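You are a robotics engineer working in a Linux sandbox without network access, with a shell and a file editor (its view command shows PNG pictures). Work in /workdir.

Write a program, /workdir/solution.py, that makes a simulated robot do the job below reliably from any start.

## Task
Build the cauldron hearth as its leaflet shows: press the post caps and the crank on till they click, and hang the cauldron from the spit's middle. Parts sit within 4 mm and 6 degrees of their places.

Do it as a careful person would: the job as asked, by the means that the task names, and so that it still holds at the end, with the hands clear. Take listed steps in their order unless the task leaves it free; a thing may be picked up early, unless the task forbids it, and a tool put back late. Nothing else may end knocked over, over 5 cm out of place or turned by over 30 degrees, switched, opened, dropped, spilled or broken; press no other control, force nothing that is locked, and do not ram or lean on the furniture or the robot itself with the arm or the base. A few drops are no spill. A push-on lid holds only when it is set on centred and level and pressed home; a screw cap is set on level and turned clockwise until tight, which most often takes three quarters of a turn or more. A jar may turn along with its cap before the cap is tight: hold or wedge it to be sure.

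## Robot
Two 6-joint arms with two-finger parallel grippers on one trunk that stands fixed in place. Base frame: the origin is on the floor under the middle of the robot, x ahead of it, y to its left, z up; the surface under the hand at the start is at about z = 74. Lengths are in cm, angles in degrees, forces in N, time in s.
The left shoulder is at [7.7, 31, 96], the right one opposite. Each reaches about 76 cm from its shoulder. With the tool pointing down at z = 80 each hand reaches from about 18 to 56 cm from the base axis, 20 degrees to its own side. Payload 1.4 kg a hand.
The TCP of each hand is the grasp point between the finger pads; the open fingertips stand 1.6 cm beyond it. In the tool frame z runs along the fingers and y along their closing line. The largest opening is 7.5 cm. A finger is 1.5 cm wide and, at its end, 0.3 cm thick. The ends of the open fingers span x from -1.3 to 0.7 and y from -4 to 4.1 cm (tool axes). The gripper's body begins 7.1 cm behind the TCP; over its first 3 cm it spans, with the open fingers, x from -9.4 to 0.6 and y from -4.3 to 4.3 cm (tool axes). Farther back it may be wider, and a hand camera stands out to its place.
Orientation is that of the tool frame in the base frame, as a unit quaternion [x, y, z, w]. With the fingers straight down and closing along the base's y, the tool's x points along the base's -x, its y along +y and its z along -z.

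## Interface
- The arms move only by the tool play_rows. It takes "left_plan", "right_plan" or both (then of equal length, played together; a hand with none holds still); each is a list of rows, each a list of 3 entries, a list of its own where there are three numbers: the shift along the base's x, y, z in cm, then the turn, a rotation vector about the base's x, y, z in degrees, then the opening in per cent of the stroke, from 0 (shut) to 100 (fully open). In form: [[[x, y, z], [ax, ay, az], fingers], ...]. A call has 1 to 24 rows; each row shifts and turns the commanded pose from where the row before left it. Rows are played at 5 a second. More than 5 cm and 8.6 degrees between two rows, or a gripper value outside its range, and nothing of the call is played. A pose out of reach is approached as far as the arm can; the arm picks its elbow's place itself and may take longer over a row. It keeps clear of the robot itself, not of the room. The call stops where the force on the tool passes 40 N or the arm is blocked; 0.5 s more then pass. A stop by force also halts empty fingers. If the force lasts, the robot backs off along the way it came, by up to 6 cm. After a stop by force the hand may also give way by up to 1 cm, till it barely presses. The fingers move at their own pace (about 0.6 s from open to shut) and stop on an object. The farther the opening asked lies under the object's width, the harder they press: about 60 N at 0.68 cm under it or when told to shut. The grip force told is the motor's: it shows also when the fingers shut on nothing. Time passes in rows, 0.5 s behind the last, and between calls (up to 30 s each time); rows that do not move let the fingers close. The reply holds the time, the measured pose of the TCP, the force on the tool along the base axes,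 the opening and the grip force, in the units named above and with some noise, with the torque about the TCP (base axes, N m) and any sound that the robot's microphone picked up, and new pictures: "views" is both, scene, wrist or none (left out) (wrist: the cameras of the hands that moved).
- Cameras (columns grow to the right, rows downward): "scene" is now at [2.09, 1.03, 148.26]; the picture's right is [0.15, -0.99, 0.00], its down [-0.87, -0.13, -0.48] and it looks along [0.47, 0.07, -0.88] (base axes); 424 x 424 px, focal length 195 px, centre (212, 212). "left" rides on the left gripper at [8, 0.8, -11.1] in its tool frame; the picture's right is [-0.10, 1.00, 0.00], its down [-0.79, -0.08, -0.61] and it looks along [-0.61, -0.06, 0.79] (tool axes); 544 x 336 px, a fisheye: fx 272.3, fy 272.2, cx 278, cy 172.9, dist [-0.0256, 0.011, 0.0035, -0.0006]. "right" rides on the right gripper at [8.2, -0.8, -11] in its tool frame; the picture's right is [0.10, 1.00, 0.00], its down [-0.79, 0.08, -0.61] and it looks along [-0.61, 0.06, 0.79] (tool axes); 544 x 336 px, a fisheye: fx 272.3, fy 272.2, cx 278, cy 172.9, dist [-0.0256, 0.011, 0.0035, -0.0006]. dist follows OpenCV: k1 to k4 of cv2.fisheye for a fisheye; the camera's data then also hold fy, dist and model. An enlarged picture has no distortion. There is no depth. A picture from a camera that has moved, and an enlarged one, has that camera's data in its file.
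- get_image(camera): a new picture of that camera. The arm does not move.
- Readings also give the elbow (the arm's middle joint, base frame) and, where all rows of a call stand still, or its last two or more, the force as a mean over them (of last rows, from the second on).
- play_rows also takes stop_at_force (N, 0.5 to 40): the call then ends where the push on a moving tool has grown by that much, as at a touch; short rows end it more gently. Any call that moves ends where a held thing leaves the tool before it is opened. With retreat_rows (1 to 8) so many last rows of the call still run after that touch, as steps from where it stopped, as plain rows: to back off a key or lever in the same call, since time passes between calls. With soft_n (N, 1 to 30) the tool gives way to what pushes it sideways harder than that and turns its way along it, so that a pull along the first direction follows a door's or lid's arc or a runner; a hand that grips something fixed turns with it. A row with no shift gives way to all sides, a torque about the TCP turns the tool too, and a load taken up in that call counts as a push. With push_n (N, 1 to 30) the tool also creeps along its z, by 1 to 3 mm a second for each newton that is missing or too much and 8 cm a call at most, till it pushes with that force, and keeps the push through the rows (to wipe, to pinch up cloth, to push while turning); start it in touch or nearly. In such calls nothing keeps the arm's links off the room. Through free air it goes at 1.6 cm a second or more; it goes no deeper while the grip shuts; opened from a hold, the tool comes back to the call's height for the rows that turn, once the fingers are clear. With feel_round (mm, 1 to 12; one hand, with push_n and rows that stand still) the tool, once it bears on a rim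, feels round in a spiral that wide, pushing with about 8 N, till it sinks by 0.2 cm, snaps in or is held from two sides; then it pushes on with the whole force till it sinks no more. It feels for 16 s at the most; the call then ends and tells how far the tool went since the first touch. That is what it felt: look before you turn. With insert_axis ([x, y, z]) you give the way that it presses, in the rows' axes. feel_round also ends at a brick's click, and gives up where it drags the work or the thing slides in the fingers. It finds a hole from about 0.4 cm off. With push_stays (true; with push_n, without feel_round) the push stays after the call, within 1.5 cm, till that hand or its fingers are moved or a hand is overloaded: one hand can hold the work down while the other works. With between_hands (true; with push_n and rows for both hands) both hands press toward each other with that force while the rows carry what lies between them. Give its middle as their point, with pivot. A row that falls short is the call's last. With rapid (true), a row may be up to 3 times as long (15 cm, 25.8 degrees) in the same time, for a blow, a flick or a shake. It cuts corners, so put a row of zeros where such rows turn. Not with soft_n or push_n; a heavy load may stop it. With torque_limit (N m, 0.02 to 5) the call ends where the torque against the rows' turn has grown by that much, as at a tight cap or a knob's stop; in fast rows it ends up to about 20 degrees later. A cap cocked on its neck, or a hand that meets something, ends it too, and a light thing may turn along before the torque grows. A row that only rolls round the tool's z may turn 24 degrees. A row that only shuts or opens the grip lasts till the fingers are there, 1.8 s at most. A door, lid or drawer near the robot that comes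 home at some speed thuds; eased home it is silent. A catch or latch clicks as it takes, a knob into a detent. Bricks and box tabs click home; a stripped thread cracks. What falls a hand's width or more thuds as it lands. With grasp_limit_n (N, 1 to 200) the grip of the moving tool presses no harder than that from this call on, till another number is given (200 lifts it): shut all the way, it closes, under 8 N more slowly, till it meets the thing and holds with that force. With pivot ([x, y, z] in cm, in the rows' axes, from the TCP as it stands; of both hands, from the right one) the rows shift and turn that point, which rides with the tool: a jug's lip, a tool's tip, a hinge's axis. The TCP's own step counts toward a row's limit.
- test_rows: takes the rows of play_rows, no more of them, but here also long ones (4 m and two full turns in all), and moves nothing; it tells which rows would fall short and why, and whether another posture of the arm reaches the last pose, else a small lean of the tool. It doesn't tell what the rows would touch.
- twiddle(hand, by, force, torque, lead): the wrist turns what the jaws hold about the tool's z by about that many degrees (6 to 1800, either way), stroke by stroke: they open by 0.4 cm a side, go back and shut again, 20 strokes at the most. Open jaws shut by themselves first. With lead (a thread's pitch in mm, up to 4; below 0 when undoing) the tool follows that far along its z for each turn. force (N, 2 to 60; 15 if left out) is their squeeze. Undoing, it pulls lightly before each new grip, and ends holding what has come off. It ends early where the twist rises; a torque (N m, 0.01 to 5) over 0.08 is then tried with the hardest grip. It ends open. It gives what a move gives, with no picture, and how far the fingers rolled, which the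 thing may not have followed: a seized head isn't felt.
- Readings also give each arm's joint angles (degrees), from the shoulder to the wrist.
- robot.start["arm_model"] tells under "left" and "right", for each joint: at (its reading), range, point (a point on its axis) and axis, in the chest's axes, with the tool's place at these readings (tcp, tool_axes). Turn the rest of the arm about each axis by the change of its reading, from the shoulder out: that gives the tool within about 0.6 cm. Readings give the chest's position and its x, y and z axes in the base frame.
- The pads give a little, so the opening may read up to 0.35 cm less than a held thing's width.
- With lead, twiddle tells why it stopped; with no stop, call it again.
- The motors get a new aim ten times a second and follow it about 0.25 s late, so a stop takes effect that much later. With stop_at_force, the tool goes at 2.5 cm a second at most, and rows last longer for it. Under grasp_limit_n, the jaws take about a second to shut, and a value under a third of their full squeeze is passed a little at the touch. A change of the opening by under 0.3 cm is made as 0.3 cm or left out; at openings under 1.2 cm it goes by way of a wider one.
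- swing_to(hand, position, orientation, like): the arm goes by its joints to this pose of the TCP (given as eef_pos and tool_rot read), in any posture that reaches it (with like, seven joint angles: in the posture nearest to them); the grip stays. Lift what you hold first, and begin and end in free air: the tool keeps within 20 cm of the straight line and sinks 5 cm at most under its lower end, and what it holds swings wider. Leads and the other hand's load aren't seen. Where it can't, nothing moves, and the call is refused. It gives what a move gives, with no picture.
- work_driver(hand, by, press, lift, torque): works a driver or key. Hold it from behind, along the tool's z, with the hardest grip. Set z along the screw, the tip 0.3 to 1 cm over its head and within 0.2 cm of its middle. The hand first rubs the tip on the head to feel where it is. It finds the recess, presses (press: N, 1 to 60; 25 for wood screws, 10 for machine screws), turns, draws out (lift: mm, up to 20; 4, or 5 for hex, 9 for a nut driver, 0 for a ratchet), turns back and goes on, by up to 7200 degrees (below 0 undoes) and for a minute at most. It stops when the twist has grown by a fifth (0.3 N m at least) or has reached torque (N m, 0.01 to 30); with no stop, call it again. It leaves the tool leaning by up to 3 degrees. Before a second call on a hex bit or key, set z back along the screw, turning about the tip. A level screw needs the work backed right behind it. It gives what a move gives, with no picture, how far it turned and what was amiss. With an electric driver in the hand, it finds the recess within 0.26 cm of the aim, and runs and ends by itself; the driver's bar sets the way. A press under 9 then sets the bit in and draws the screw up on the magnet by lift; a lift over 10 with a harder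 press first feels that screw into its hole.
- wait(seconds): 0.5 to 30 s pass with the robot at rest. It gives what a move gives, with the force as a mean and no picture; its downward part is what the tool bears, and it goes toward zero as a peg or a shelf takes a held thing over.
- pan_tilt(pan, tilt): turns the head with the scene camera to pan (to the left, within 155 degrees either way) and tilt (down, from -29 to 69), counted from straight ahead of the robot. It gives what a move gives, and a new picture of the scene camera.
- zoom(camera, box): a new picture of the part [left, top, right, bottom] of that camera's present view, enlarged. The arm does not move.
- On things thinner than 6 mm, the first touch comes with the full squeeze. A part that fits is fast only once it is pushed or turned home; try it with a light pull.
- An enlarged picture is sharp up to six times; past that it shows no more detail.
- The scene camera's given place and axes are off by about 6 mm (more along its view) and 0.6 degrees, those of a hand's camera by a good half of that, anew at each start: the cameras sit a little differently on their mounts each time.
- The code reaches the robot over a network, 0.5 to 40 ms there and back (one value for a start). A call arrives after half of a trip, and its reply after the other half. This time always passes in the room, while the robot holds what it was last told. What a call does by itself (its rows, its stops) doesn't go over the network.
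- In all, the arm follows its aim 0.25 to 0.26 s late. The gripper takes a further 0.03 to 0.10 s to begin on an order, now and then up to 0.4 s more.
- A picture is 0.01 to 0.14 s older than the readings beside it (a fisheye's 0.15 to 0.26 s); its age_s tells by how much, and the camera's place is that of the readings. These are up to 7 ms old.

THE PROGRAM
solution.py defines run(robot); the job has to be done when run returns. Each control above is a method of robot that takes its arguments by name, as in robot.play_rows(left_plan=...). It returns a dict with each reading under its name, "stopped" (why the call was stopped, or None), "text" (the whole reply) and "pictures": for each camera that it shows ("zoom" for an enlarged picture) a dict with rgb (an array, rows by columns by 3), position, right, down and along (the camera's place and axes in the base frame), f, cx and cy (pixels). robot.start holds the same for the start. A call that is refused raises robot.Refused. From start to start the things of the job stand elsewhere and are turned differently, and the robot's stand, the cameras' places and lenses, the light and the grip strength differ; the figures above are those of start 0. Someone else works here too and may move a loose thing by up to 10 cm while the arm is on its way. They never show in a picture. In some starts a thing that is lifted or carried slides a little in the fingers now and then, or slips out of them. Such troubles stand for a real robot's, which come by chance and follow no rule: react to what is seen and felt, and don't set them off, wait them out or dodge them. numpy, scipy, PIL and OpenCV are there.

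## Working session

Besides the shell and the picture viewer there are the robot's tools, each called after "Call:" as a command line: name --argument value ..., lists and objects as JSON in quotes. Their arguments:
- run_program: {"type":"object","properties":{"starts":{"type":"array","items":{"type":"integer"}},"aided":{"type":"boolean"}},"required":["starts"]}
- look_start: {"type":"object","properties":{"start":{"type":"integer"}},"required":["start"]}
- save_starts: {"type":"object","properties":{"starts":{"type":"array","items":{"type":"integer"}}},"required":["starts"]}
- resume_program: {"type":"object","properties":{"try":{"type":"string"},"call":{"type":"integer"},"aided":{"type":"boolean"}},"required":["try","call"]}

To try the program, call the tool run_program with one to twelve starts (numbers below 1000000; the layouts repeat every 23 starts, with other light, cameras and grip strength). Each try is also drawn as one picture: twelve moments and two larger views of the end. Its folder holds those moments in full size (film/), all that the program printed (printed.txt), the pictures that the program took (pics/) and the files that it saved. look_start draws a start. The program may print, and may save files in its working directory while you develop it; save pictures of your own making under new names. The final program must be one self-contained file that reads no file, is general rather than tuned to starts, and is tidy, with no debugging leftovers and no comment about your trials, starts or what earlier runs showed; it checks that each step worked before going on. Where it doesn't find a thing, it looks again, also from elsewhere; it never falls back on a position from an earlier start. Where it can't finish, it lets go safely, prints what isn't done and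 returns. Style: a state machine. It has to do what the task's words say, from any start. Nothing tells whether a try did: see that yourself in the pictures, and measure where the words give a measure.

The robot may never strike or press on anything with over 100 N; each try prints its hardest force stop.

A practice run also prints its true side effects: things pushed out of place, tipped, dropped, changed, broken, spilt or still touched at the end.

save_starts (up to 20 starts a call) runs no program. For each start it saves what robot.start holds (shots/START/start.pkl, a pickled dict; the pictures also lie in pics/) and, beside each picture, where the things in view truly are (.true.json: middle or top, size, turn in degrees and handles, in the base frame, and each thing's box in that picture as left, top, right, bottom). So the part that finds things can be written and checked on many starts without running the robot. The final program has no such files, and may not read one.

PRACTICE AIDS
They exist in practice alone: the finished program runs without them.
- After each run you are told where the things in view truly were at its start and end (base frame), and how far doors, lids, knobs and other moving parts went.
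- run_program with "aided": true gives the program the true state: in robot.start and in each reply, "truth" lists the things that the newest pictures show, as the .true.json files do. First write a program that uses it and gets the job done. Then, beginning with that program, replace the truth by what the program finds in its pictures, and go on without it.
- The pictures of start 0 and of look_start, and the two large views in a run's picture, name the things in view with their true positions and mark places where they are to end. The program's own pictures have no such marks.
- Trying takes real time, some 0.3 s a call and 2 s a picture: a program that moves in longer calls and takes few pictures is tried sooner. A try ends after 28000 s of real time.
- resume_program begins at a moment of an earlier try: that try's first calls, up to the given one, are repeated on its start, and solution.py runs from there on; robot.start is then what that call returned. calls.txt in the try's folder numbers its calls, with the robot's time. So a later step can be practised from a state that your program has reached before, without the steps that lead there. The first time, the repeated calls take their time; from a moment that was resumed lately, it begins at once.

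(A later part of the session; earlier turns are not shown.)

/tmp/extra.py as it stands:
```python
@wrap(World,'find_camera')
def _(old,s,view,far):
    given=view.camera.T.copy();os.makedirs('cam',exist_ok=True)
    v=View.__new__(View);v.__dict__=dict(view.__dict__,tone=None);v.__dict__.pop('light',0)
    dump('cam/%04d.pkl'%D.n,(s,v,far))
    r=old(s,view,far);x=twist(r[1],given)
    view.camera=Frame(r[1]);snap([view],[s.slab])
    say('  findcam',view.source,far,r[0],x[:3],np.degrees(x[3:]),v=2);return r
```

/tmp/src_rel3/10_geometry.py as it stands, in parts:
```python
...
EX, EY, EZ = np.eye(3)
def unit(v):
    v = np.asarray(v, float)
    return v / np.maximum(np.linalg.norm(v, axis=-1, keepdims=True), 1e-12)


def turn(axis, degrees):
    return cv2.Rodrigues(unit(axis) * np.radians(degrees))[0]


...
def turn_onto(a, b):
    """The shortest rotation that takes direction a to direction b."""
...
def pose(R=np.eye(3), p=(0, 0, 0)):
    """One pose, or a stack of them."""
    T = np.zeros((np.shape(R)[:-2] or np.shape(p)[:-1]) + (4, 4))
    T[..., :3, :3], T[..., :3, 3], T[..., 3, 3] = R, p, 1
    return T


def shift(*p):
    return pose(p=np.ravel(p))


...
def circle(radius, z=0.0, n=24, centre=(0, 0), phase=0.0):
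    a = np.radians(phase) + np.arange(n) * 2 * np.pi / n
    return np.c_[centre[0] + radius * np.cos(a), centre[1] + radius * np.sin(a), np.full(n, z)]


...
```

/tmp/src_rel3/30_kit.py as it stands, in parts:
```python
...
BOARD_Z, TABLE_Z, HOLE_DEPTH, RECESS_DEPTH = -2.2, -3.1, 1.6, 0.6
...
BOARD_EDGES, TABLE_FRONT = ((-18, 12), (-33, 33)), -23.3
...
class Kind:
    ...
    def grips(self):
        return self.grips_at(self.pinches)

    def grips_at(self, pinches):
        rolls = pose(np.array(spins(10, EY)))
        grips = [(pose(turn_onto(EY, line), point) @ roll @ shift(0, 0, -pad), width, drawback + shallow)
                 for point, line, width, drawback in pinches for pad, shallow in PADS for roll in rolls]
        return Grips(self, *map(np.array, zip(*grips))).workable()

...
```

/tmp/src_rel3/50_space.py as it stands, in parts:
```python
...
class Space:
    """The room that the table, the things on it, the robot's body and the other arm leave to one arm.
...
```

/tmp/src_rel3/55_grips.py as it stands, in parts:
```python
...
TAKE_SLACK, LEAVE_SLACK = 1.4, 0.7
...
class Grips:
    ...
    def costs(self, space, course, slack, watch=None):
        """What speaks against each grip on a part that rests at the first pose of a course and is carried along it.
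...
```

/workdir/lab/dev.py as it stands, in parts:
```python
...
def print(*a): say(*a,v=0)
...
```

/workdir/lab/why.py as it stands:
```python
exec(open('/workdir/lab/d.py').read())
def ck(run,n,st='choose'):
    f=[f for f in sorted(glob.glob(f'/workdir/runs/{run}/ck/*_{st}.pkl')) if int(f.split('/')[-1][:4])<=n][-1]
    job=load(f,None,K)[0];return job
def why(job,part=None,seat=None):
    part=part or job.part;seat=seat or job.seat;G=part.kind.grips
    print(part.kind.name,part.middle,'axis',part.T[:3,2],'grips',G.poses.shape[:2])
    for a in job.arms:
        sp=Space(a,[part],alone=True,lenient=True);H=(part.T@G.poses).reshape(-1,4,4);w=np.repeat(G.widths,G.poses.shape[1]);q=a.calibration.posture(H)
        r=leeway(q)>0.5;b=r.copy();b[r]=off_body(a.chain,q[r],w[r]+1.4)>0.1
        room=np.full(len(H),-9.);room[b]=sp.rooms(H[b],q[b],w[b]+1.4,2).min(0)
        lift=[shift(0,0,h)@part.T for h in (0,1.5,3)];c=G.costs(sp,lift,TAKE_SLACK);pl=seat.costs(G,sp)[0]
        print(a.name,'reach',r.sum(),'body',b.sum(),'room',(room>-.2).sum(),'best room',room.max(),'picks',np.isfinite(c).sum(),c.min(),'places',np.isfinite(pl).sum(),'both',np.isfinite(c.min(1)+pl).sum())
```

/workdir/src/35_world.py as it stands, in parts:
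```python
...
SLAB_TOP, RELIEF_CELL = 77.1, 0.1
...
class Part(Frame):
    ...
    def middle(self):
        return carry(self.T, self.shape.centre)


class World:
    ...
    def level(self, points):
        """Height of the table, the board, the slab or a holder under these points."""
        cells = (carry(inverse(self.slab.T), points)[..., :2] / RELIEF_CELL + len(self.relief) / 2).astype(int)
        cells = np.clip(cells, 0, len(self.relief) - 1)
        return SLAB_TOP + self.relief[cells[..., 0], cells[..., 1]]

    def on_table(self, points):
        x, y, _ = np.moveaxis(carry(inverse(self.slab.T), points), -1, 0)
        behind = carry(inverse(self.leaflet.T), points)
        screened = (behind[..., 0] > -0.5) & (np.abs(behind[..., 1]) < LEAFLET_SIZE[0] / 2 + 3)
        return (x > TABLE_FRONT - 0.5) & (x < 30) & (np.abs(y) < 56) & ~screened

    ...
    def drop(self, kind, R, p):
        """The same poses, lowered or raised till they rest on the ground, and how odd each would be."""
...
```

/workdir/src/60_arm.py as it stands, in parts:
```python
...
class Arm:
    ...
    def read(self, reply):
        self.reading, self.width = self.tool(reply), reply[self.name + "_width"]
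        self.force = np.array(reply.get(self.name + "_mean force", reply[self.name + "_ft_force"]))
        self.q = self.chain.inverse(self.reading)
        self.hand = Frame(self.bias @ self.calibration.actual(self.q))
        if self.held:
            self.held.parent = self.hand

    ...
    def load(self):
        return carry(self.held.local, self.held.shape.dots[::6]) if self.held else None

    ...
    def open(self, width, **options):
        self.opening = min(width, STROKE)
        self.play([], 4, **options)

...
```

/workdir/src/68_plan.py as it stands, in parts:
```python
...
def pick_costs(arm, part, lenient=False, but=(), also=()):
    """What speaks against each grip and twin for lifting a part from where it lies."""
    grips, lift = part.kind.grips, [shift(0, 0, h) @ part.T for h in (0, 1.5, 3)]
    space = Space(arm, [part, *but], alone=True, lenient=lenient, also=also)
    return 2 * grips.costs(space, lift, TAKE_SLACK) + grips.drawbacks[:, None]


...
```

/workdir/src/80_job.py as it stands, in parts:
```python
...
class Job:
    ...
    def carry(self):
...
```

```bash
cd /workdir && cat > lab/mc2.py <<'E'
exec(open('/workdir/lab/why.py').read())
import sys,time,json
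NAMES={'flame light':'flame','fire ring':'ring','hook cauldron':'cauldron','little pumpkin':'pumpkin','little toadstool':'toadstool','post cap':'cap','spit crank':'crank','fire log':'log'}
def layout(n):
    T={}
    for f in glob.glob(f'/workdir/shots/{n}/pics/000_*.true.json'):
        for t in json.load(open(f))['things']: T[(t['name'],tuple(t['centre']))]=t
    g=[k[1] for k in T if k[0]=='big spit gear'][0]
    return np.array(g[:2])-(7,-23.9),[(NAMES[k[0]],np.array(k[1][:2])) for k in T if k[0] in NAMES]
LAY=[layout(n) for n in range(23)]
job=ck('057_start199',83);w=job.world;rng=np.random.default_rng(1)
loose=[p for p in w.parts if p.kind.name in('cauldron','pumpkin','toadstool','cap','flame','ring')]
homes={p:p.local for p in w.parts}
def scene(name,lying=0.4):
    part=[p for p in w.parts if p.kind.name==name][0];kind=part.kind
    for p in w.parts: p.local=homes[p];p.found=p not in loose
    while True:
        S,things=LAY[rng.integers(23)];w.slab.T=shift(*S,SLAB_TOP)
        c=[p for n,p in things if n==name];c=c[rng.integers(len(c))]
        a=rng.uniform(0,2*np.pi);spot=np.r_[c+rng.uniform(0,10)*np.array([np.cos(a),np.sin(a)]),0]
        if spot[0]-S[0]<TABLE_FRONT+1.5: continue
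        up=kind.rests[0] if rng.random()>lying else kind.ups[rng.integers(len(kind.ups))]
        R=(turn(EZ,rng.uniform(0,360))@turn_onto(up,EZ))[None]
        p,odd=w.drop(kind,R,spot-R@kind.shape.centre);part.T=pose(R[0],p[0])
        lv=w.level(carry(part.T,kind.skin.points))
        if lv.max()>SLAB_TOP+BOARD_Z+.1 or not w.on_table(part.middle[None])[0]: continue
        if Space(job.arms[0],[part],alone=True).tree.query(carry(part.T,kind.shape.dots))[0].min()>0.5: break
    part.found=True;return part,up
def feasible(part,len_):
    return any(np.isfinite(pick_costs(a,part,len_).min()) for a in job.arms[::1 if part.local[1,3]>0 else -1])
if __name__=='__main__' and len(sys.argv)>2:
  for name in sys.argv[2:]:
    bad=[];t=time.time();N=int(sys.argv[1]);tight=0
    for i in range(N):
        part,up=scene(name)
        for len_ in (False,True):
            ok=feasible(part,len_)
            if ok: break
        tight+=ok and len_
        if not ok: bad.append('(%.0f,%.0f|%.0f,%.0f%s)'%(*carry(part.local,part.shape.centre)[:2],*w.slab.T[:2,3],'' if up[2]>.99 else ' L'))
    print(name,part.kind.grips.poses.shape[:2],'bad',len(bad),'tight',tight,'of',N,'%.1fs'%((time.time()-t)/N),' '.join(bad[:24]))
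E
(python3 lab/mc2.py 300 cap flame ring > /tmp/m1.txt 2>&1 &  python3 lab/mc2.py 300 pumpkin toadstool crank log > /tmp/m2.txt 2>&1; wait); cat /tmp/m1.txt /tmp/m2.txt
```

```text
0 cap (438, 2) bad 35 tight 2 of 300 0.1s (18,29|48,2 L) (17,23|43,2 L) (11,20|48,2 L) (9,42|53,7 L) (20,34|43,2) (20,27|43,2 L) (17,42|53,7 L) (19,39|43,12 L) (15,32|53,7) (13,25|48,2 L) (15,31|43,12 L) (13,26|53,12) (12,27|43,12) (10,19|53,12 L) (14,25|48,2 L) (9,35|53,12) (14,35|43,2 L) (11,27|53,12) (24,31|43,2 L) (7,34|53,7 L) (15,23|48,2 L) (17,25|48,-3) (17,30|48,2) (18,34|53,12)
0 flame (242, 24) bad 7 tight 4 of 300 0.6s (12,27|48,-3) (13,24|48,-3 L) (12,26|48,-3) (12,23|48,-3 L) (15,27|48,-3) (13,26|48,-3) (15,26|48,-3)
0 ring (217, 24) bad 3 tight 4 of 300 0.2s (14,26|48,7) (14,31|48,7 L) (14,30|48,7)
0 pumpkin (144, 24) bad 0 tight 0 of 300 0.6s
0 toadstool (130, 24) bad 0 tight 0 of 300 0.8s
0 crank (1228, 1) bad 2 tight 4 of 300 0.1s (2,-20|53,7 L) (-7,-16|43,12 L)
0 log (216, 48) bad 2 tight 6 of 300 0.4s (-20,7|38,-3 L) (-19,8|43,-3 L)
```

```bash
cd /workdir && sed -i "s/job=ck('057_start199',83)/job=ck('057_start199',int(os.environ.get('CK',83)))/; s/part=\[p for p in w.parts if p.kind.name==name\]\[0\]/part=[p for p in w.parts if p.kind.name==name and not p.seat][0]/; s/p.found=p not in loose/p.found=p not in loose or bool(p.seat)/" lab/mc2.py && (CK=448 python3 lab/mc2.py 1000 cap > /tmp/m1.txt 2>&1 &  CK=448 python3 lab/mc2.py 200 cauldron crank > /tmp/m2.txt 2>&1; wait); cat /tmp/m1.txt /tmp/m2.txt
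```

```text
0 cap (438, 2) bad 41 tight 17 of 1000 0.1s (18,29|48,2 L) (17,-4|48,-3) (10,1|48,-3 L) (17,42|53,7 L) (13,25|48,2 L) (14,25|48,2 L) (9,35|53,12) (17,18|43,2 L) (18,34|53,12) (10,0|48,-3) (12,5|43,2 L) (-21,32|38,-3) (-20,23|48,-3 L) (-0,35|48,7 L) (13,5|48,-3 L) (18,27|53,12 L) (-21,33|38,-3 L) (14,9|43,2 L) (13,10|43,-3 L) (-21,42|38,-3) (19,31|53,7 L) (12,1|48,-3) (10,35|43,-3 L) (10,2|48,-3)
0 cauldron (2258, 1) bad 0 tight 0 of 200 0.6s
0 crank (1228, 1) bad 5 tight 3 of 200 0.1s (3,-25|43,2 L) (6,-28|43,2 L) (4,-29|43,12 L) (1,-22|53,12 L) (-1,-15|53,7 L)
```

```bash
cd /workdir && cat > /tmp/a4.py <<'E'
import sys;args=sys.argv;sys.argv=sys.argv[:1]
exec(open('/workdir/lab/mc2.py').read())
name=args[2];kind=K[name]
def G(p): 
    return kind.grips_at(p)
var={}
if name=='cap':
    var['ez']=G([((x,0,z),EZ,wd,0) for x,z,wd in((0,1.12,2.24),)])
    var['ez2']=G([((x,0,z),EZ,wd,0) for x,z,wd in((1.1,.67,1.34),)])
    var['diag']=G([((0,0,.7),unit(np.array([2.8,s*2.0,0])),3.4,0) for s in(1,-1)])
    for v in var.values(): print(v.poses.shape)
def ok(part,g,slack=TAKE_SLACK):
    lift=[shift(0,0,h)@part.T for h in (0,1.5,3)]
    return any(np.isfinite(g.costs(Space(a,[part],alone=True,lenient=True),lift,slack).min()) for a in job.arms)
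for i in range(int(args[1])):
    part,up=scene(name)
    if feasible(part,True): continue
    r=[k for k,g in var.items() if ok(part,g)]
    if ok(part,kind.grips,.7): r.append('slack')
    T=part.T;m=part.middle
    for a in (15,-15,30,-30):
        part.T=shift(m)@pose(turn(EZ,a))@shift(-m)@T
        if ok(part,kind.grips): r.append(str(a))
    part.T=T
    print('(%.0f,%.0f|%.0f,%.0f)'%(*carry(part.local,part.shape.centre)[:2],*w.slab.T[:2,3]),up.round(1),r)
E
(CK=448 python3 /tmp/a4.py 1000 cap > /tmp/m1.txt 2>&1 &  CK=448 python3 /tmp/a4.py 500 crank > /tmp/m2.txt 2>&1; wait); cat /tmp/m1.txt /tmp/m2.txt
```

```text
0 (108, 2, 4, 4)
0 (7, 2, 4, 4)
0 (216, 2, 4, 4)
0 (18,29|48,2) [0.7 0. -0.7] ['-30']
0 (17,-4|48,-3) [0. 0. 1.] []
0 (10,1|48,-3) [-0.7 0. -0.7] ['ez2']
0 (17,42|53,7) [1. -0. 0.] []
0 (13,25|48,2) [-0. -1. 0.] ['ez', '-15', '30', '-30']
0 (14,25|48,2) [-0. -0.8 -0.6] ['15', '30', '-30']
0 (9,35|53,12) [0. 0. 1.] ['-15', '30', '-30']
0 (17,18|43,2) [0. 1. 0.] ['ez', '15', '-15', '30', '-30']
0 (18,34|53,12) [0. 0. 1.] ['diag', '-15', '-30']
0 (10,0|48,-3) [0. 0. 1.] []
0 (12,5|43,2) [-0. -0.8 -0.6] []
0 (-21,32|38,-3) [0. 0. 1.] []
0 (-20,23|48,-3) [0. 0.8 -0.6] ['slack', '-15', '-30']
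0 (-0,35|48,7) [0. 0.8 -0.6] ['slack', '15', '30']
0 (13,5|48,-3) [0. 1. 0.] []
0 (18,27|53,12) [0. -0.8 -0.6] ['30']
0 (-21,33|38,-3) [0. -1. 0.] []
0 (14,9|43,2) [-1. 0. 0.] ['-15', '-30']
0 (13,10|43,-3) [0.7 -0. -0.7] ['-15', '-30']
0 (-21,42|38,-3) [0. 0. 1.] []
0 (19,31|53,7) [-1. 0. 0.] ['-15', '-30']
0 (12,1|48,-3) [0. 0. 1.] []
0 (10,35|43,-3) [0. 0.8 -0.6] ['slack', '-15', '30', '-30']
0 (10,2|48,-3) [0. 0. 1.] []
0 (-20,15|38,-3) [-1. 0. 0.] ['ez', 'ez2']
0 (15,-5|48,-3) [-1. 0. 0.] []
0 (-21,37|38,-3) [0. 0. 1.] []
0 (11,2|48,-3) [0. 0. 1.] ['-15']
0 (10,1|48,-3) [0. 0. 1.] []
0 (12,6|43,2) [0. 1. 0.] ['ez']
0 (10,-2|48,-3) [0. 0. 1.] []
0 (-22,43|38,-3) [0. 0. 1.] []
0 (14,-3|48,-3) [0. 0. 1.] []
0 (-21,17|38,-3) [-0.7 0. -0.7] []
0 (11,-5|48,-3) [0. 0. 1.] ['-15']
0 (12,0|48,-3) [0. 0. 1.] []
0 (-20,19|38,-3) [-1. 0. 0.] []
0 (-21,39|38,-3) [0. -1. 0.] []
0 (-20,15|38,-3) [0. 0. 1.] ['-30']
0 (20,38|53,7) [0. 0. 1.] ['diag', '-15', '-30']
0 (12,1|43,-3) [0. 0.8 -0.6] []
0 (-1,-26|48,-3) [0. 1. 0.] ['slack', '15', '30', '-30']
0 (-5,-27|38,-3) [0. 1. 0.] ['slack', '15', '30', '-30']
0 (0,-15|48,2) [0. 1. 0.] []
0 (1,-16|48,-3) [0. 1. 0.] ['-15']
0 (2,-21|43,-3) [0. 1. 0.] ['slack', '15', '-15', '30', '-30']
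0 (-2,-15|43,2) [0. 1. 0.] ['30']
0 (3,-25|43,2) [0. 1. 0.] ['slack', '-15', '-30']
0 (6,-28|43,2) [0. 1. 0.] ['30']
0 (4,-29|43,12) [0. 1. 0.] ['slack', '15', '-15', '30', '-30']
0 (1,-22|53,12) [0. 1. 0.] ['slack', '15', '30', '-30']
0 (-1,-15|53,7) [0. 1. 0.] ['slack', '-15', '30', '-30']
```

```bash
cd /workdir && cat src/60_arm.py
```

```text
# ---------------------------------------------------------------- the arms

class Setback(Exception):
    """A step went wrong; the job takes stock and tries again."""


def camera_pose(picture):
    axes = np.c_[picture["right"], picture["down"], picture["along"]]
    return pose(Rotation.from_matrix(axes).as_matrix(), picture["position"])


# Where a camera looks, in the tool frame, to see past the fingers; and the ways the hand may be turned for it.
PAST_FINGERS = unit((-0.33, 0, 0.94))
GLANCES = np.array([aim(yaw, pitch, roll) for yaw in range(-140, 141, 20) for pitch in range(-15, 61, 15)
                    for roll in range(-30, 31, 15)])

# How far a part may slide in the fingers from one look to the next.
SLIDE = spread((0.1, 0.03, 0.1), (0.6, 1.5, 0.6))
# The share of what the last look told about the hand that the next one has to confirm.
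FORGETTING = 0.35
SQUEEZE = 45


class Arm:
    """One arm: where its hand truly is, what it has been told, and what it holds."""

    def __init__(self, robot, world, name):
        self.robot, self.world, self.name = robot, world, name
        self.side = 1 if name == "left" else -1
        self.chain = Chain(self.side)
        self.lens = {key: robot.start["pictures"][name][key] for key in ("f", "cx", "cy")}
        self.frame_size = np.array(np.shape(robot.start["pictures"][name]["rgb"])[1::-1])
        self.command = self.tool(robot.start)
        mount = inverse(self.command) @ camera_pose(robot.start["pictures"][name])
        self.calibration = Calibration(self.chain, mount)
        self.bias, self.opening = pose(), STROKE
        self.sag, self.heading = np.zeros((2, 6))
        self.effort, self.contact = np.zeros((2, 3))
        self.held = self.other = self.grip = None
        self.read(robot.start)
        self.goal = self.q

    def tool(self, reply):
        return pose(Rotation.from_quat(reply[self.name + "_tool_rot"]).as_matrix(), reply[self.name + "_eef_pos"])

    def read(self, reply):
        self.reading, self.width = self.tool(reply), reply[self.name + "_width"]
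        self.force = np.array(reply.get(self.name + "_mean force", reply[self.name + "_ft_force"]))
        self.q = self.chain.inverse(self.reading)
        self.hand = Frame(self.bias @ self.calibration.actual(self.q))
        if self.held:
            self.held.parent = self.hand

    def is_empty(self):
        """Whether the fingers have shut farther than what they were to grip would let them."""
        return self.width < max(self.grip[0] - 0.6, 0.15)

    def holds_well(self):
        """Whether the held part is as thick as the fingers stand open, some way in from the edges of their pads."""
        x, y, z = carry(self.held.local, self.held.shape.dots).T
        y = y[(z < 1.45) & (x < 0.55) & (x > z - 2)]
        return len(y) > 0 and np.ptp(y) > self.width - 0.25

    def dots(self):
        links, sizes = arm_balls(self.chain, self.q[None])
        return ball_dots(np.r_[links[0], hand_centres(self.hand.T[None], self.width)[0]], np.r_[sizes, BALLS[:, 3]])

    def load(self):
        return carry(self.held.local, self.held.shape.dots[::6]) if self.held else None

    def aloft(self, T):
        """How high above the ground the hand and its load are in each of a stack of poses."""
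        points = np.concatenate([hand_centres(T, self.width + LEAVE_SLACK), carry(T, self.load())], 1)
        return (points[..., 2] - self.world.level(points) - np.r_[BALLS[:, 3], 0 * self.load()[:, 0]]).min(1)

    def screens(self, margin):
        half = self.width / 2 + 0.1
        return [Frame(shift(0, y, 0), self.hand, shape, margin) for y, shape in zip((half, -half, 0), PIECES)]

    # -- moving

    def play(self, commands, rest=2, **options):
        """Play commanded poses and some rows at rest."""
        rows, percent = [], float(np.clip(100 * self.opening / STROKE, 0, 100))
        for T in list(commands) + [None] * rest:
            x = np.zeros(6) if T is None else twist(T, self.command)
            self.command = nudge(self.command, x)
            n = int(max(np.linalg.norm(x[:3]) / 4.8, np.degrees(np.linalg.norm(x[3:])) / 8.3)) + 1
            rows += [[(x[:3] / n).tolist(), np.degrees(x[3:] / n).tolist(), percent]] * n
        for chunk in np.array_split(np.arange(len(rows)), (len(rows) + 23) // 24):
            reply = self.robot.play_rows(**{self.name + "_plan": [rows[i] for i in chunk]}, **options)
            self.read(reply)
            self.world.clicked |= "snap" in reply["text"] or "click" in reply["text"]
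            if reply["stopped"] or "out of reach" in reply["text"]:
                self.start_afresh()
                raise Setback(reply["stopped"] or f"the {self.name} arm fell short")

    def start_afresh(self):
        """The robot has dropped part of what it was told: go on from where the arm is."""
        self.command, self.goal, self.effort = self.chain.forward(self.q + self.sag), self.q, np.zeros(3)

    def lags(self, cm):
        return max(np.divide(gap(self.chain.forward(self.goal), self.reading), (1, 2.5))) > cm

    def at_ease(self):
        """Learn each joint's sag from how it has followed its command, now that nothing touches the hand.

        More than a joint can sag means that the robot's command differs from the one on record."""
        if self.lags(1):
            self.play([], 5)
        if self.lags(2):
            self.start_afresh()
        sag = self.sag + 0.6 * (self.goal - self.q)
        self.sag = np.clip(sag, -0.8, 0.8)
        self.command = nudge(self.command, twist(*self.chain.forward(self.q + [self.sag, sag])))
        self.goal, self.effort = self.q, np.zeros(3)

    def order(self, q, torques=0.0):
        """The command that takes the joints on to a posture, against their friction, if nothing is in the way."""
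        if leeway(q) < -3:
            self.goal = self.q
            raise Setback("a pose is out of reach")
        self.heading = np.clip(self.heading + (q - self.goal) / 0.15, -1, 1)
        self.goal = q
        return self.chain.forward(q + self.sag + self.heading * DRAG + torques * GIVE)

    def line(self, poses, step):
        """Commands along straight lines through true poses."""
        commands = []
        for T in poses:
            start = self.bias @ self.calibration.actual(self.goal)
            x = twist(T, start)
            n = int(max(np.linalg.norm(x[:3]), np.degrees(np.linalg.norm(x[3:])) / 2.5) / step) + 1
            way = np.array([nudge(start, x * k / n) for k in range(1, n + 1)])
            commands += map(self.order, self.calibration.posture(inverse(self.bias) @ way))
        return commands

    def glide(self, *poses, step=1.0, **options):
        """Move straight through free air."""
        self.play(self.line(poses, step), 3, **options)
        self.at_ease()

    def lead(self, poses, **options):
        """Glide so that the held part goes through some poses."""
        self.glide(*[T @ inverse(self.held.local) for T in poses], **options)

    def settle(self, T, point=(0, 0, 0), within=0.06, way=np.zeros(3), **options):
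        """Glide to a pose, and again till a point of the tool is close enough to its place; less so along a way."""
        for allowance in (1, 1, 1, 1.3, 1.6, 2, 2.4, 2.8):
            self.glide(T, step=0.6, **options)
            miss = carry(self.hand.T, point) - carry(T, point)
            if np.linalg.norm(miss - 0.7 * way * (miss @ way)) < within * allowance:
                break

    def bear(self, point, *stages):
        """Work in touch. Each stage is a pose to aim at, the force with which a point of the tool
        is to bear on what it meets there, and the rows to take for it."""
        commands, start, effort = [], self.bias @ self.calibration.actual(self.goal), self.effort
        for T, force, rows in stages:
            for k in np.arange(1, rows + 1) / rows:
                q = self.calibration.posture(inverse(self.bias) @ nudge(start, k * twist(T, start)))
                commands.append(self.order(q, self.chain.torques(q, carry(T, point), (1 - k) * effort + k * force)))
            start, effort = T, force * np.ones(3)
        self.effort, self.contact = effort, point
        self.play(commands, 3)

    def relax(self, by=np.inf):
        """Stay, and bear so many newtons less on whatever the hand meets."""
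        force = np.linalg.norm(self.effort)
        self.bear(self.contact, (self.hand.T, unit(self.effort) * max(force - by, 0), 1 + int(min(force, by) / 4)))

    def travel(self, T, margin=2.0):
        """Go to a pose round whatever is in the way."""
        goal, space = self.calibration.posture(T), Space(self, floor=self.world.headroom())
        path = None
        for room in (margin, margin / 2) if leeway(goal) > -1 else ():
            path = space.route(goal, room) if path is None else path
        if path is None:
            raise Setback("no way leads there")
        self.bias = pose()
        self.play([self.order(q) for q in path])
        self.at_ease()

    def park(self, margin=2.5):
        T = pose(aim(20 * self.side), (26, 42 * self.side, 101))
        if gap(T, self.hand.T)[0] > 4:
            self.travel(T, margin)

    def open(self, width, **options):
        self.opening = min(width, STROKE)
        self.play([], 4, **options)

    def shut(self):
        """Shut the fingers, and again a little higher if they catch on something wider; tells whether they have the part."""
        for attempt in range(3):
            if attempt:
                self.open(self.grip[0] + TAKE_SLACK + 0.2)
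                self.settle(shift(0, 0, 0.2) @ self.hand.T, within=0.1)
            self.open(0, grasp_limit_n=SQUEEZE)
            self.play([], 3)
            if self.width < self.grip[0] + 0.3:
                return not self.is_empty()
        return False

    # -- looking

    def look(self, point, radius):
        """An enlarged picture of what lies within a radius of a point."""
        camera = Frame(self.calibration.mount, self.hand)
        x, y, z = d = carry(inverse(camera.T), point)
        f, off_axis = self.lens["f"], max(np.hypot(x, y), 1e-6)
        centre = np.array([self.lens["cx"], self.lens["cy"]]) + f * np.arctan2(off_axis, z) * d[:2] / off_axis
        half = int(np.clip(f * np.arctan2(radius, np.linalg.norm(d)), 50, 160))
        left, top = np.clip(centre, half, self.frame_size - half).astype(int) - half
        box = [int(v) for v in (left, top, left + 2 * half, top + 2 * half)]
        picture = self.robot.zoom(camera=self.name, box=box)["pictures"]["zoom"]
        view = View(self.name, picture, camera, self.screens(0.1) + self.other.screens(0.4))
        view.doubt = self.calibration.doubt(self.q)
        return view

    def viewpoints(self, point, distances, margin, but=()):
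        """Poses from which the camera sees a point, the camera's places, and what speaks against each."""
        eye = self.calibration.mount[:3, 3]
        T = np.vstack([pose(GLANCES, point - GLANCES @ (eye + d * PAST_FINGERS)) for d in distances])
        space, eyes = Space(self, alone=True, floor=self.world.headroom()), carry(T, eye)
        cost = space.cost(T, self.width, margin, self.load())
        live = np.isfinite(cost)
        cost[live] += 12 * Space(self, but, alone=True).screened(eyes[live], point, 1.5)
        cost[live] += np.abs(self.calibration.posture(T[live]) - self.q).max(1) / 100
        return T, eyes, cost + np.repeat(distances, len(GLANCES)) / 4

    def refine(self, views, parts):
        """Fit the hand and some parts to views just taken; gives the support of the slab and of each part."""
        view, things, bodies = views[0], self.world.things(), [self.world.slab] + parts
        self.hand.T = nudge(self.hand.T, FORGETTING * twist(self.calibration.actual(self.q), self.hand.T))
        free = [Free(self.hand, view.doubt)] + [Free(part, part.doubt) for part in parts]
        fits = []
        for shifted in (bodies, parts, []):
            farthest = 0
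            for body, variable in zip(bodies, free):
                variable.reset()
                edges = Edges(view, body, things)
                if body in shifted and len(edges) > 25:
                    pixels = best_shift([edges], 0.5 * edges.scale())
                    take_shift([edges], pixels, variable)
                    farthest = max(farthest, np.linalg.norm(pixels))
            edges = fit([(v, body) for body in bodies for v in views], free, things, (12, 8, 5, 3, 3))
            backing = [support([e for e in edges if e.body is body]) for body in bodies]
            worth = sum(backing) + backing[1] - 0.002 * sum(variable.surprise() for variable in free)
            fits.append((worth, backing, [(variable.frame.local, variable.covariance) for variable in free]))
            if farthest < 6:
                break
        _, backing, ((self.hand.local, _), *found) = max(fits, key=lambda f: f[0])
        self.bias = self.hand.T @ inverse(self.calibration.actual(self.q))
        for part, (part.local, covariance) in zip(parts, found):
            part.doubt = covariance + (about(SLIDE, part.local[:3, 3]) if part is self.held else spread(0.05, 0.3))
        return backing

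    def refit(self, views, part, guesses, doubt):
        """Fit a part from each of several guesses at its pose and keep the best; gives its support.

        A pose counts less if little of the part would show in it, or if it is turned far from the first guess."""
        things, fits = self.world.things(), []
        for part.T in guesses:
            free = Free(part, doubt)
            edges = [Edges(views[-1], part, things)]
            take_shift(edges, best_shift(edges, 27), free)
            edges = fit([(view, part) for view in views], [free], things, (12, 8, 5, 3), 150)
            fits.append((support(edges), sum(len(e) * e.step for e in edges), gap(part.T, guesses[0])[1],
                         part.local, free.covariance + spread(0.1, 1)))
        enough = max(f[1] for f in fits) / 2 + 1
        backing, _, _, part.local, part.doubt = max(fits, key=lambda f: f[0] * min(f[1] / enough, 1) - f[2] / 2500)
        return backing

    def regain(self, views, before):
        """Find the held part again after it has slid or swung far in the fingers; gives its support."""
        pad, down = shift(0, 0, 0.7), unit(-self.hand.T[2, :3] * (1, 0, 1))
        moves = [(degrees, outward * EZ) for degrees in (0, 7, -7, *range(15, 350, 15)) for outward in (0, 0.7)]
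        moves += [(degrees, drop * down) for degrees in (0, 10, -10) for drop in (0.6, 1.2, 1.8, 2.4)]
        guesses = [self.hand.T @ pad @ pose(turn(EY, degrees), move) @ inverse(pad) @ before for degrees, move in moves]
        return self.refit(views, self.held, guesses, about(spread((0.4, 0.05, 0.4), (3, 6, 3)), before[:3, 3]))

    def measure(self, views, parts, guesses=()):
        """Settle where some parts are, and the hand that sees them; tells whether the first of them is there."""
        part, before = parts[0], parts[0].local
        if len(guesses) > 1:
            self.refit(views, part, guesses, part.doubt)
        backing = self.refine(views, parts)[1]
        if backing < 0.63 and part is self.held:
            backing = self.regain(views, before)
        for seated in parts:
            if seated.seat:
                seated.seat.rest(seated)
        part.backing, part.sure = backing, backing > 0.45
        if not part.sure:
            part.local = before
        elif not part.seat:
            return not self.world.flips(part, views[-1:])
        return part.sure

    def sees(self, parts, point=None, guesses=()):
        """Look at a part, and at a point if that is away from it; tells whether it is about where it is thought to be."""
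        part = parts[0]
        views = [self.look(part.middle, part.shape.radius + 1.5)]
        if point is not None and np.linalg.norm(point - part.middle) + part.shape.radius > 5:
            views.insert(0, self.look(point, 3.5))
        return self.measure(views, parts, guesses)

    def sight(self, parts, point=None, guesses=()):
        if not self.sees(parts, point, guesses):
            raise Setback(f"the {parts[0].kind.name} isn't where it was")

    def calibrate(self):
        """Look at the slab from many postures and learn how far the readings are off; tells whether that worked."""
        slab, calibration = self.world.slab, self.calibration
        for attempt in range(16):
            known = len(calibration.views)
            if known == 10:
                break
            margin, latitude = (5.0, min(0.3 + 0.7 * (attempt - known), 2.5)) if known < 2 else (3.0, 2.5)
            T, eyes, cost = self.viewpoints(slab.T[:3, 3], [self.world.rng.uniform(22, 28) + 3 * (known < 2)], margin)
            cost[(eyes - slab.T[:3, 3])[:, 2] < 15] = np.inf
            choice = self.world.rng.permutation(np.flatnonzero(cost < cost.min() + latitude))[:60]
            postures = calibration.posture(T[choice])
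            news = [calibration.novelty(q) - np.abs(q - self.q).max() / 150 for q in postures]
            pick = self.world.rng.integers(len(news)) if known < min(attempt, 2) else np.argmax(news)
            self.travel(T[choice[pick]], margin - 1)
            backing, camera, covariance = self.world.find_camera(self.look(slab.T[:3, 3], 12), known < 4)
            if backing > SURE_OF_SLAB - 0.03 - 0.005 * attempt:
                calibration.learn(self.q, camera, covariance / 2)
                self.hand = Frame(calibration.actual(self.q))
        if len(calibration.views) < 6:
            self.calibration = Calibration(self.chain, calibration.seat)
            self.hand = Frame(self.calibration.actual(self.q))
        return bool(self.calibration.views)
```

```bash
cd /workdir && cat dev.sh release.sh; cat lab/dev.py; sed -n 395,470p runs/058_start222/calls.txt | cut -c1-100 | head -5
```

```text
#!/bin/bash
# dev.sh "python dict items"  [extra.py]
cd /workdir; (cat src/*.py lab/dev.py $2; echo "CFG=dict($1)") > solution.py; python3 -m py_compile solution.py
#!/bin/bash
cd /workdir; python3 - <<'PY'
import glob,re
s=open('doc.txt').read()+'\n\n\n'.join(open(f).read().strip('\n') for f in sorted(glob.glob('src/*.py')))+'\n'
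open('solution.py','w').write(s)
PY
python3 -m py_compile solution.py; wc solution.py


# ================= development wrapper (not part of the final program)
import pickle,time,os,traceback,sys
from PIL import Image
np.set_printoptions(precision=2,suppress=True,linewidth=190)
NAME={'flame':'flame light','ring':'fire ring','toadstool':'little toadstool','pumpkin':'little pumpkin','cap':'post cap','cauldron':'hook cauldron','log':'fire log','post':'forked post','spit':'spit bar','big gear':'big spit gear','little gear':'little spit gear','crank':'spit crank'}
class D: n=0;arm=None;truth={};log=[];job=None;pics=0;verbose=1;t0=time.time();state='';ctx='';maps=0
def say(*a,v=1):
    line=' '.join(' '.join(('%.2f'%x if isinstance(x,float) else str(x)) for x in a).replace('[ ','[').replace(' ]',']').split())
    open('full.txt','a').write('%d %s\n'%(D.n,line))
    if v<=D.verbose: __import__('builtins').print(D.n,line)
def print(*a): say(*a,v=0)
class Proxy:
    def __init__(s,r): s._r=r;s.start=r.start;s.Refused=r.Refused
    def __getattr__(s,name):
        def f(**kw):
            r=getattr(s._r,name)(**kw);D.n+=1
            if 'truth' in r: D.truth=r['truth']
            if name=='play_rows':
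                extra=[l for l in r['text'].split('\n') if not l.startswith(('left_','right_','chest','head','time','truth','stops so far')) and 'joints allow' not in l]
                if extra: say('  >',' | '.join(extra)[:260],v=2)
            return r
        return f
def true_of(part):
    t=[t for t in D.truth if t['name']==NAME[part.kind.name]]
    return min(t,key=lambda t:np.linalg.norm(t['centre']-part.middle)) if t else None
def vs_truth(part):
    t=true_of(part)
    if not t: return ''
    w=D.job.world;tilt=angle(part.T[:3,2],EZ)
    e=part.middle+D.off-t['centre'];a=D.job.arm if part.parent is not w.slab else D.arm;r=part.middle-(a.hand.T@a.calibration.mount)[:3,3] if a else EZ
    return 'e %s tilt %.1f/%s ray %.1f%%'%(e,tilt,t['tilt'],100*(e@r)/(r@r))
D.off=np.zeros(3)
def draw(view,edges,size=400):
    k=size/max(view.rgb.shape[:2]);im=cv2.resize((255*(view.rgb/255.)**.8).astype(np.uint8),None,fx=k,fy=k,interpolation=cv2.INTER_AREA)
    for e in edges:
        if e.view is view and len(e):
            good=np.abs(e.miss())<1.5 if hasattr(e,'found') else np.ones(len(e),bool)
            for p,g in zip(e.pixels[::2],good[::2]): cv2.circle(im,tuple(np.round(((p+.5)*k-.5)*16).astype(int)),12,(0,255,255) if g else (255,0,255),-1,cv2.LINE_AA,4)
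    cv2.putText(im,'%d %s'%(D.n,D.state),(4,14),0,.45,(255,255,0));return im
def snap(views,bodies):
    os.makedirs('dbg',exist_ok=True)
    for i,v in enumerate(views):
        E=[Edges(v,b,D.job.world.things()) for b in bodies]
        for e in E:
            if len(e): e.measure(3)
        Image.fromarray(draw(v,E)).save('dbg/%04d_%d.jpg'%(D.n,i),quality=88)
def wrap(cls,name):
    def deco(f):
        old=getattr(cls,name);setattr(cls,name,lambda s,*a,**k:f(old,s,*a,**k))
    return deco
@wrap(Arm,'refine')
def _(old,s,views,parts,*a,**k):
    os.makedirs('see',exist_ok=True);V=[]
    for m in views: v=View.__new__(View);v.__dict__=dict(m.__dict__,tone=None);v.__dict__.pop('light',0);V.append(v)
    if D.truth: dump('see/%04d.pkl'%D.n,(s,V,parts,true_of(parts[0]),D.off,D.state))
    D.arm=s;h,l=s.hand.T.copy(),[p.local.copy() for p in parts];r=old(s,views,parts,*a,**k);snap(views,[s.world.slab]+parts)
    x=twist(parts[0].local,l[0]);j=D.job
    say('  see',parts[0].kind.name,np.array(r),'h %.2f'%gap(s.hand.T,h)[0],'p %.2f %.1f'%gap(parts[0].local,l[0]),vs_truth(parts[0]),v=2);return r
@wrap(Arm,'read')
def _(old,s,r):
    old(s,r);j=D.job
    D.log.append((D.n,s.name,D.state,s.q,s.command,s.force,np.array(r[s.name+'_torque']),s.width))
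    if j and D.state=='press' and s is not j.arm: say('   other',twist(s.hand.T,j.anchor)[:3],'F',s.force.round(1),v=3)
    if j and j.part is not None and s.held is j.part and D.state in('insert','push','press','swing','release','hang','roll_aside'):
        T=j.part.kind.nearest(j.seat.T,j.part.T);x=twist(j.part.T@shift(j.seat.tip),T@shift(j.seat.tip))
        say('   at',x[:3],np.degrees(x[3:]).round(1),'F',s.force.round(1),'w',s.width,v=3)
@wrap(Calibration,'learn')
def _(old,s,q,c,cov):
    x=twist(c,s.actual(q)@s.mount);old(s,q,c,cov);say('  cal',q.round(),x[:3],np.degrees(x[3:]),v=3)
def dump(name,obj):
    class P(pickle.Pickler):
        def persistent_id(s,o):
            if isinstance(o,Proxy) or getattr(o,'__name__','')=='f': return ('robot',)
            if isinstance(o,Kind): return ('kind',o.name)
            for k in D.job.world.kinds.values():
                if o is k.shape: return ('shape',k.name)
            if isinstance(o,type) and o.__name__ in globals() and globals()[o.__name__] is o and o.__module__==Frame.__module__: return ('class',o.__name__)
    with open(name,'wb') as f: P(f).dump(obj)
def load(name,robot,K):
    class U(pickle.Unpickler):
        def persistent_load(s,i): return robot if i[0]=='robot' else K[i[1]] if i[0]=='kind' else K[i[1]].shape if i[0]=='shape' else globals()[i[1]]
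    return U(open(name,'rb')).load()
@wrap(Finder,'inspect')
def _(old,s,part):
    D.keep=[];r=old(s,part);say('inspect',part.kind.name,r,np.array(D.last),part.middle.round(1),vs_truth(part),v=2);return r
@wrap(World,'locate')
def _(old,s,part,maps,spot,*a,**k):
    r=D.last=old(s,part,maps,spot,*a,**k)
    if len(maps)>1:
        snap([m.view for m in maps],[part]);os.makedirs('loc',exist_ok=True);V=[]
        for m in maps: v=View.__new__(View);v.__dict__=dict(m.view.__dict__,tone=None);v.__dict__.pop('light',0);V.append(v)
        dump('loc/%04d.pkl'%D.n,(s,part,V,spot,true_of(part),D.off))
    else: say('  guess',part.kind.name,np.array(r),part.middle.round(1),v=3)
    return r
@wrap(Seat,'miss')
def _(old,s,part):
    D.miss=old(s,part)
    if D.state=='check': say('  miss',np.array(D.miss),v=2)
    return D.miss
D.dropped=set()
@wrap(Job,'lift')
def _(old,s,arm):
    old(s,arm);i=s.seats.index(s.seat)
    if i in CFG.get('drop',()) and i not in D.dropped and s.part.kind is s.seat.kind:
        D.dropped.add(i);g=np.random.default_rng(int(arm.q[0]*1000)%9999+i)
        to=unit((s.seat.T[:3,3]-s.part.middle)*(1,1,0))
        try:
            T=shift(to*g.uniform(0,4)+EZ*g.uniform(0.5,3))@arm.hand.T@pose(turn(unit(g.normal(size=3)),g.uniform(0,12)))
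            if np.isfinite(Space(arm,alone=True,lenient=True).cost(T[None],arm.width,.3,arm.load())[0]): arm.glide(T)
        except Setback: pass
        arm.held.attach(s.world.slab);arm.held=None;s.part.found=s.part.sure=False
        arm.open(min(STROKE,arm.width+1.5))
        raise Setback('TEST DROP '+s.part.kind.name)
_plan=plan_pick
def plan_pick(arms,part,seat,*more):
    r=_plan(arms,part,seat,*more)
    if r: a,k,t=r;G=part.kind.grips;say('plan',part.kind.name,a.name,'w',G.widths[k],'pad',carry(G.poses[k,0],(0,0,.9)).round(1),'z',(part.T@G.poses[k,t])[:3,2].round(1),'off',G.stand_offs[k],v=2)
    return r
def run(robot):
    px=Proxy(robot);D.verbose=CFG.get('v',1)
    if CFG.get('resume'):
        job,name,D.n,D.off=load(CFG['resume'],px,make_kinds());job.__dict__.pop('recover',0);job.__dict__.pop('report',0);job.__dict__.pop('give_up',0);state=getattr(job,CFG.get('state',name))
        fresh=make_seats(job.world)
        for a,b in zip(job.seats,fresh):
            b.part,b.turn,b.clicked=a.part,a.turn,a.clicked
            if a.part: a.part.seat=b
            if job.seat is a: job.seat=b
        job.seats=fresh
        for b in fresh:
            if b.part: b.rest(b.part)
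        for k,v in dict(anchor=None,tries=0).items(): job.__dict__.setdefault(k,v)
        job.robot=px;job.finder.surveyed=True;job.finder.__dict__.setdefault('in_vain',[])
        for p in job.world.parts: p.__dict__.setdefault('origin',p.local);p.__dict__.setdefault('backing',1.0)
        for a in job.arms: a.__dict__.setdefault('grip',None);a.__dict__.setdefault('contact',np.zeros(3))
        job.world.__dict__.setdefault('clicked',False)
    else: job=Job(px);state=job.survey
    D.job=job;os.makedirs('ck',exist_ok=True)
    if 'only' in CFG: job.seats=[s for i,s in enumerate(job.seats) if i in CFG['only']]
    if 'prep' in CFG: state=CFG['prep'](job,state) or state
    def traced(state):
        def f():
            D.state=state.__name__;t=time.time()
            if D.state in CFG.get('stop',()): return None
            if D.state in('choose','inspect','carry','insert','hang','push','recover'): dump('ck/%04d_%s.pkl'%(D.n,D.state),(job,D.state,D.n,D.off))
            nxt=state()
            if D.state=='survey' and D.truth:
                t0=[t for t in D.truth if t['name']=='spit crank']
                if t0: D.off=np.r_[np.array(t0[0]['centre'][:2])+(1.1,21)-job.world.slab.T[:2,3],0]
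            if D.state=='check' and job.part.seat:
                t=true_of(job.part);say('placed',job.part.kind.name,'miss',np.array(D.miss),'true off',(np.array(t['centre'])-D.off-carry(job.seat.T,job.part.shape.centre)).round(1) if t else '','%ds'%(time.time()-D.t0),v=2)
            else: say('-',D.state,'%.0fs'%(time.time()-t),v=2)
            return traced(nxt) if nxt else None
        return f
    job.recover=traced(job.recover)
    job.give_up=traced(job.give_up)
    try: job.run(traced(state))
    except Exception: print(traceback.format_exc()[-1200:])
    pickle.dump(D.log,open('log.pkl','wb'));say('end','%ds'%(time.time()-D.t0))
395 643.7 s play_rows
396 643.7 s zoom
397 643.7 s zoom
398 645.2 s play_rows
399 646.5 s play_rows
```

```bash
cd /workdir && grep -n "def circle" -A6 src/10_geometry.py; grep -n "def turn_onto" -A10 src/10_geometry.py; cat > /tmp/a4.py <<'E'
import sys;args=sys.argv;sys.argv=sys.argv[:1]
exec(open('/workdir/lab/mc2.py').read())
name=args[2];kind=K[name]
var={}
for r,e in ((.25,.4),(.4,.7),(.55,.9)):
    t=time.time()
    var[str(r)]=v=kind.grips_at([(point,line2,width+e,d) for point,line,width,d in kind.pinches for line2 in circle(r,1,8)@turn_onto(EZ,line).T])
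    print(r,v.poses.shape,time.time()-t)
def ok(part,g,slack=TAKE_SLACK):
    lift=[shift(0,0,h)@part.T for h in (0,1.5,3)]
    return min((g.costs(Space(a,[part],alone=True,lenient=True),lift,slack)+g.drawbacks[:,None]).min() for a in job.arms)
for i in range(int(args[1])):
    part,up=scene(name)
    if feasible(part,True): continue
    x,y=carry(part.local,part.shape.centre)[:2]
    if name=='cap' and x>9 and abs(y)<11: continue
    t=time.time();r=np.array([ok(part,g) for k,g in var.items()])
    print('(%.0f,%.0f|%.0f,%.0f)'%(x,y,*w.slab.T[:2,3]),up.round(1),r.round(1),time.time()-t)
E
(CK=448 python3 /tmp/a4.py 1000 cap > /tmp/m1.txt 2>&1 &  CK=448 python3 /tmp/a4.py 500 crank > /tmp/m2.txt 2>&1; wait); cat /tmp/m1.txt /tmp/m2.txt
```

```text
112:def circle(radius, z=0.0, n=24, centre=(0, 0), phase=0.0):
113-    a = np.radians(phase) + np.arange(n) * 2 * np.pi / n
114-    return np.c_[centre[0] + radius * np.cos(a), centre[1] + radius * np.sin(a), np.full(n, z)]
115-
116-
117-def rectangle(x, y, z, centre=(0, 0)):
118-    return np.array([[centre[0] + i * x / 2, centre[1] + j * y / 2, z]
19:def turn_onto(a, b):
20-    """The shortest rotation that takes direction a to direction b."""
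21-    a, b = unit(a), unit(b)
22-    axis = np.cross(a, b)
23-    if np.linalg.norm(axis) < 1e-9:
24-        axis = np.cross(a, EX if abs(a[0]) < 0.9 else EY)
25-    return turn(axis, angle(a, b))
26-
27-
28-def angle(a, b):
29-    return float(np.degrees(np.arccos(np.clip(unit(a) @ unit(b), -1, 1))))
0 0.25 (3207, 2, 4, 4) 2.83
0 0.40 (3283, 2, 4, 4) 2.81
0 0.55 (3216, 2, 4, 4) 2.76
0 (18,29|48,2) [0.7 0. -0.7] [4.9 3.5 2.8] 0.60
0 (17,42|53,7) [1. -0. 0.] [inf inf 9.5] 0.23
0 (13,25|48,2) [-0. -1. 0.] [4.1 4.1 3.8] 1.06
0 (14,25|48,2) [-0. -0.8 -0.6] [6.5 5.2 4.8] 0.39
0 (9,35|53,12) [0. 0. 1.] [6.3 5.9 5.] 0.49
0 (17,18|43,2) [0. 1. 0.] [4.6 3.5 3.5] 0.80
0 (18,34|53,12) [0. 0. 1.] [7.2 7.3 7.4] 0.26
0 (-21,32|38,-3) [0. 0. 1.] [inf inf inf] 0.37
0 (-20,23|48,-3) [0. 0.8 -0.6] [4.5 4.6 3.7] 0.54
0 (-0,35|48,7) [0. 0.8 -0.6] [5.1 4.6 6.1] 0.43
0 (18,27|53,12) [0. -0.8 -0.6] [5.8 6. 5.9] 0.29
0 (-21,33|38,-3) [0. -1. 0.] [inf inf inf] 0.49
0 (-21,42|38,-3) [0. 0. 1.] [inf inf inf] 0.38
0 (19,31|53,7) [-1. 0. 0.] [4.2 3.5 3.3] 0.45
0 (10,35|43,-3) [0. 0.8 -0.6] [5. 6.1 6.1] 0.37
0 (-20,15|38,-3) [-1. 0. 0.] [inf inf inf] 0.35
0 (-21,37|38,-3) [0. 0. 1.] [inf inf inf] 0.32
0 (-22,43|38,-3) [0. 0. 1.] [inf inf inf] 0.34
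0 (-21,17|38,-3) [-0.7 0. -0.7] [inf inf inf] 0.44
0 (-20,19|38,-3) [-1. 0. 0.] [inf inf inf] 0.41
0 (-21,39|38,-3) [0. -1. 0.] [inf inf inf] 0.49
0 (-20,15|38,-3) [0. 0. 1.] [inf 4.7 3.6] 0.44
0 (20,38|53,7) [0. 0. 1.] [7.9 5.4 5.5] 0.23
0 0.25 (9763, 1, 4, 4) 8.70
0 0.40 (10521, 1, 4, 4) 9.11
0 0.55 (10779, 1, 4, 4) 9.34
0 (-1,-26|48,-3) [0. 1. 0.] [4.5 3.5 3.3] 0.59
0 (-5,-27|38,-3) [0. 1. 0.] [3.3 3.2 3.2] 0.80
0 (0,-15|48,2) [0. 1. 0.] [4.6 4.3 4.4] 0.73
0 (1,-16|48,-3) [0. 1. 0.] [4.6 4.3 4.2] 0.92
0 (2,-21|43,-3) [0. 1. 0.] [3.4 3.5 3.3] 1.09
0 (-2,-15|43,2) [0. 1. 0.] [3.4 3.3 3.3] 0.72
0 (3,-25|43,2) [0. 1. 0.] [4.6 3.8 4.] 0.75
0 (6,-28|43,2) [0. 1. 0.] [3.6 3.6 3.5] 0.71
0 (4,-29|43,12) [0. 1. 0.] [5.5 4.3 4.4] 0.92
0 (1,-22|53,12) [0. 1. 0.] [4.6 4.1 4.2] 0.75
0 (-1,-15|53,7) [0. 1. 0.] [5.5 5.5 5.5] 0.81
```

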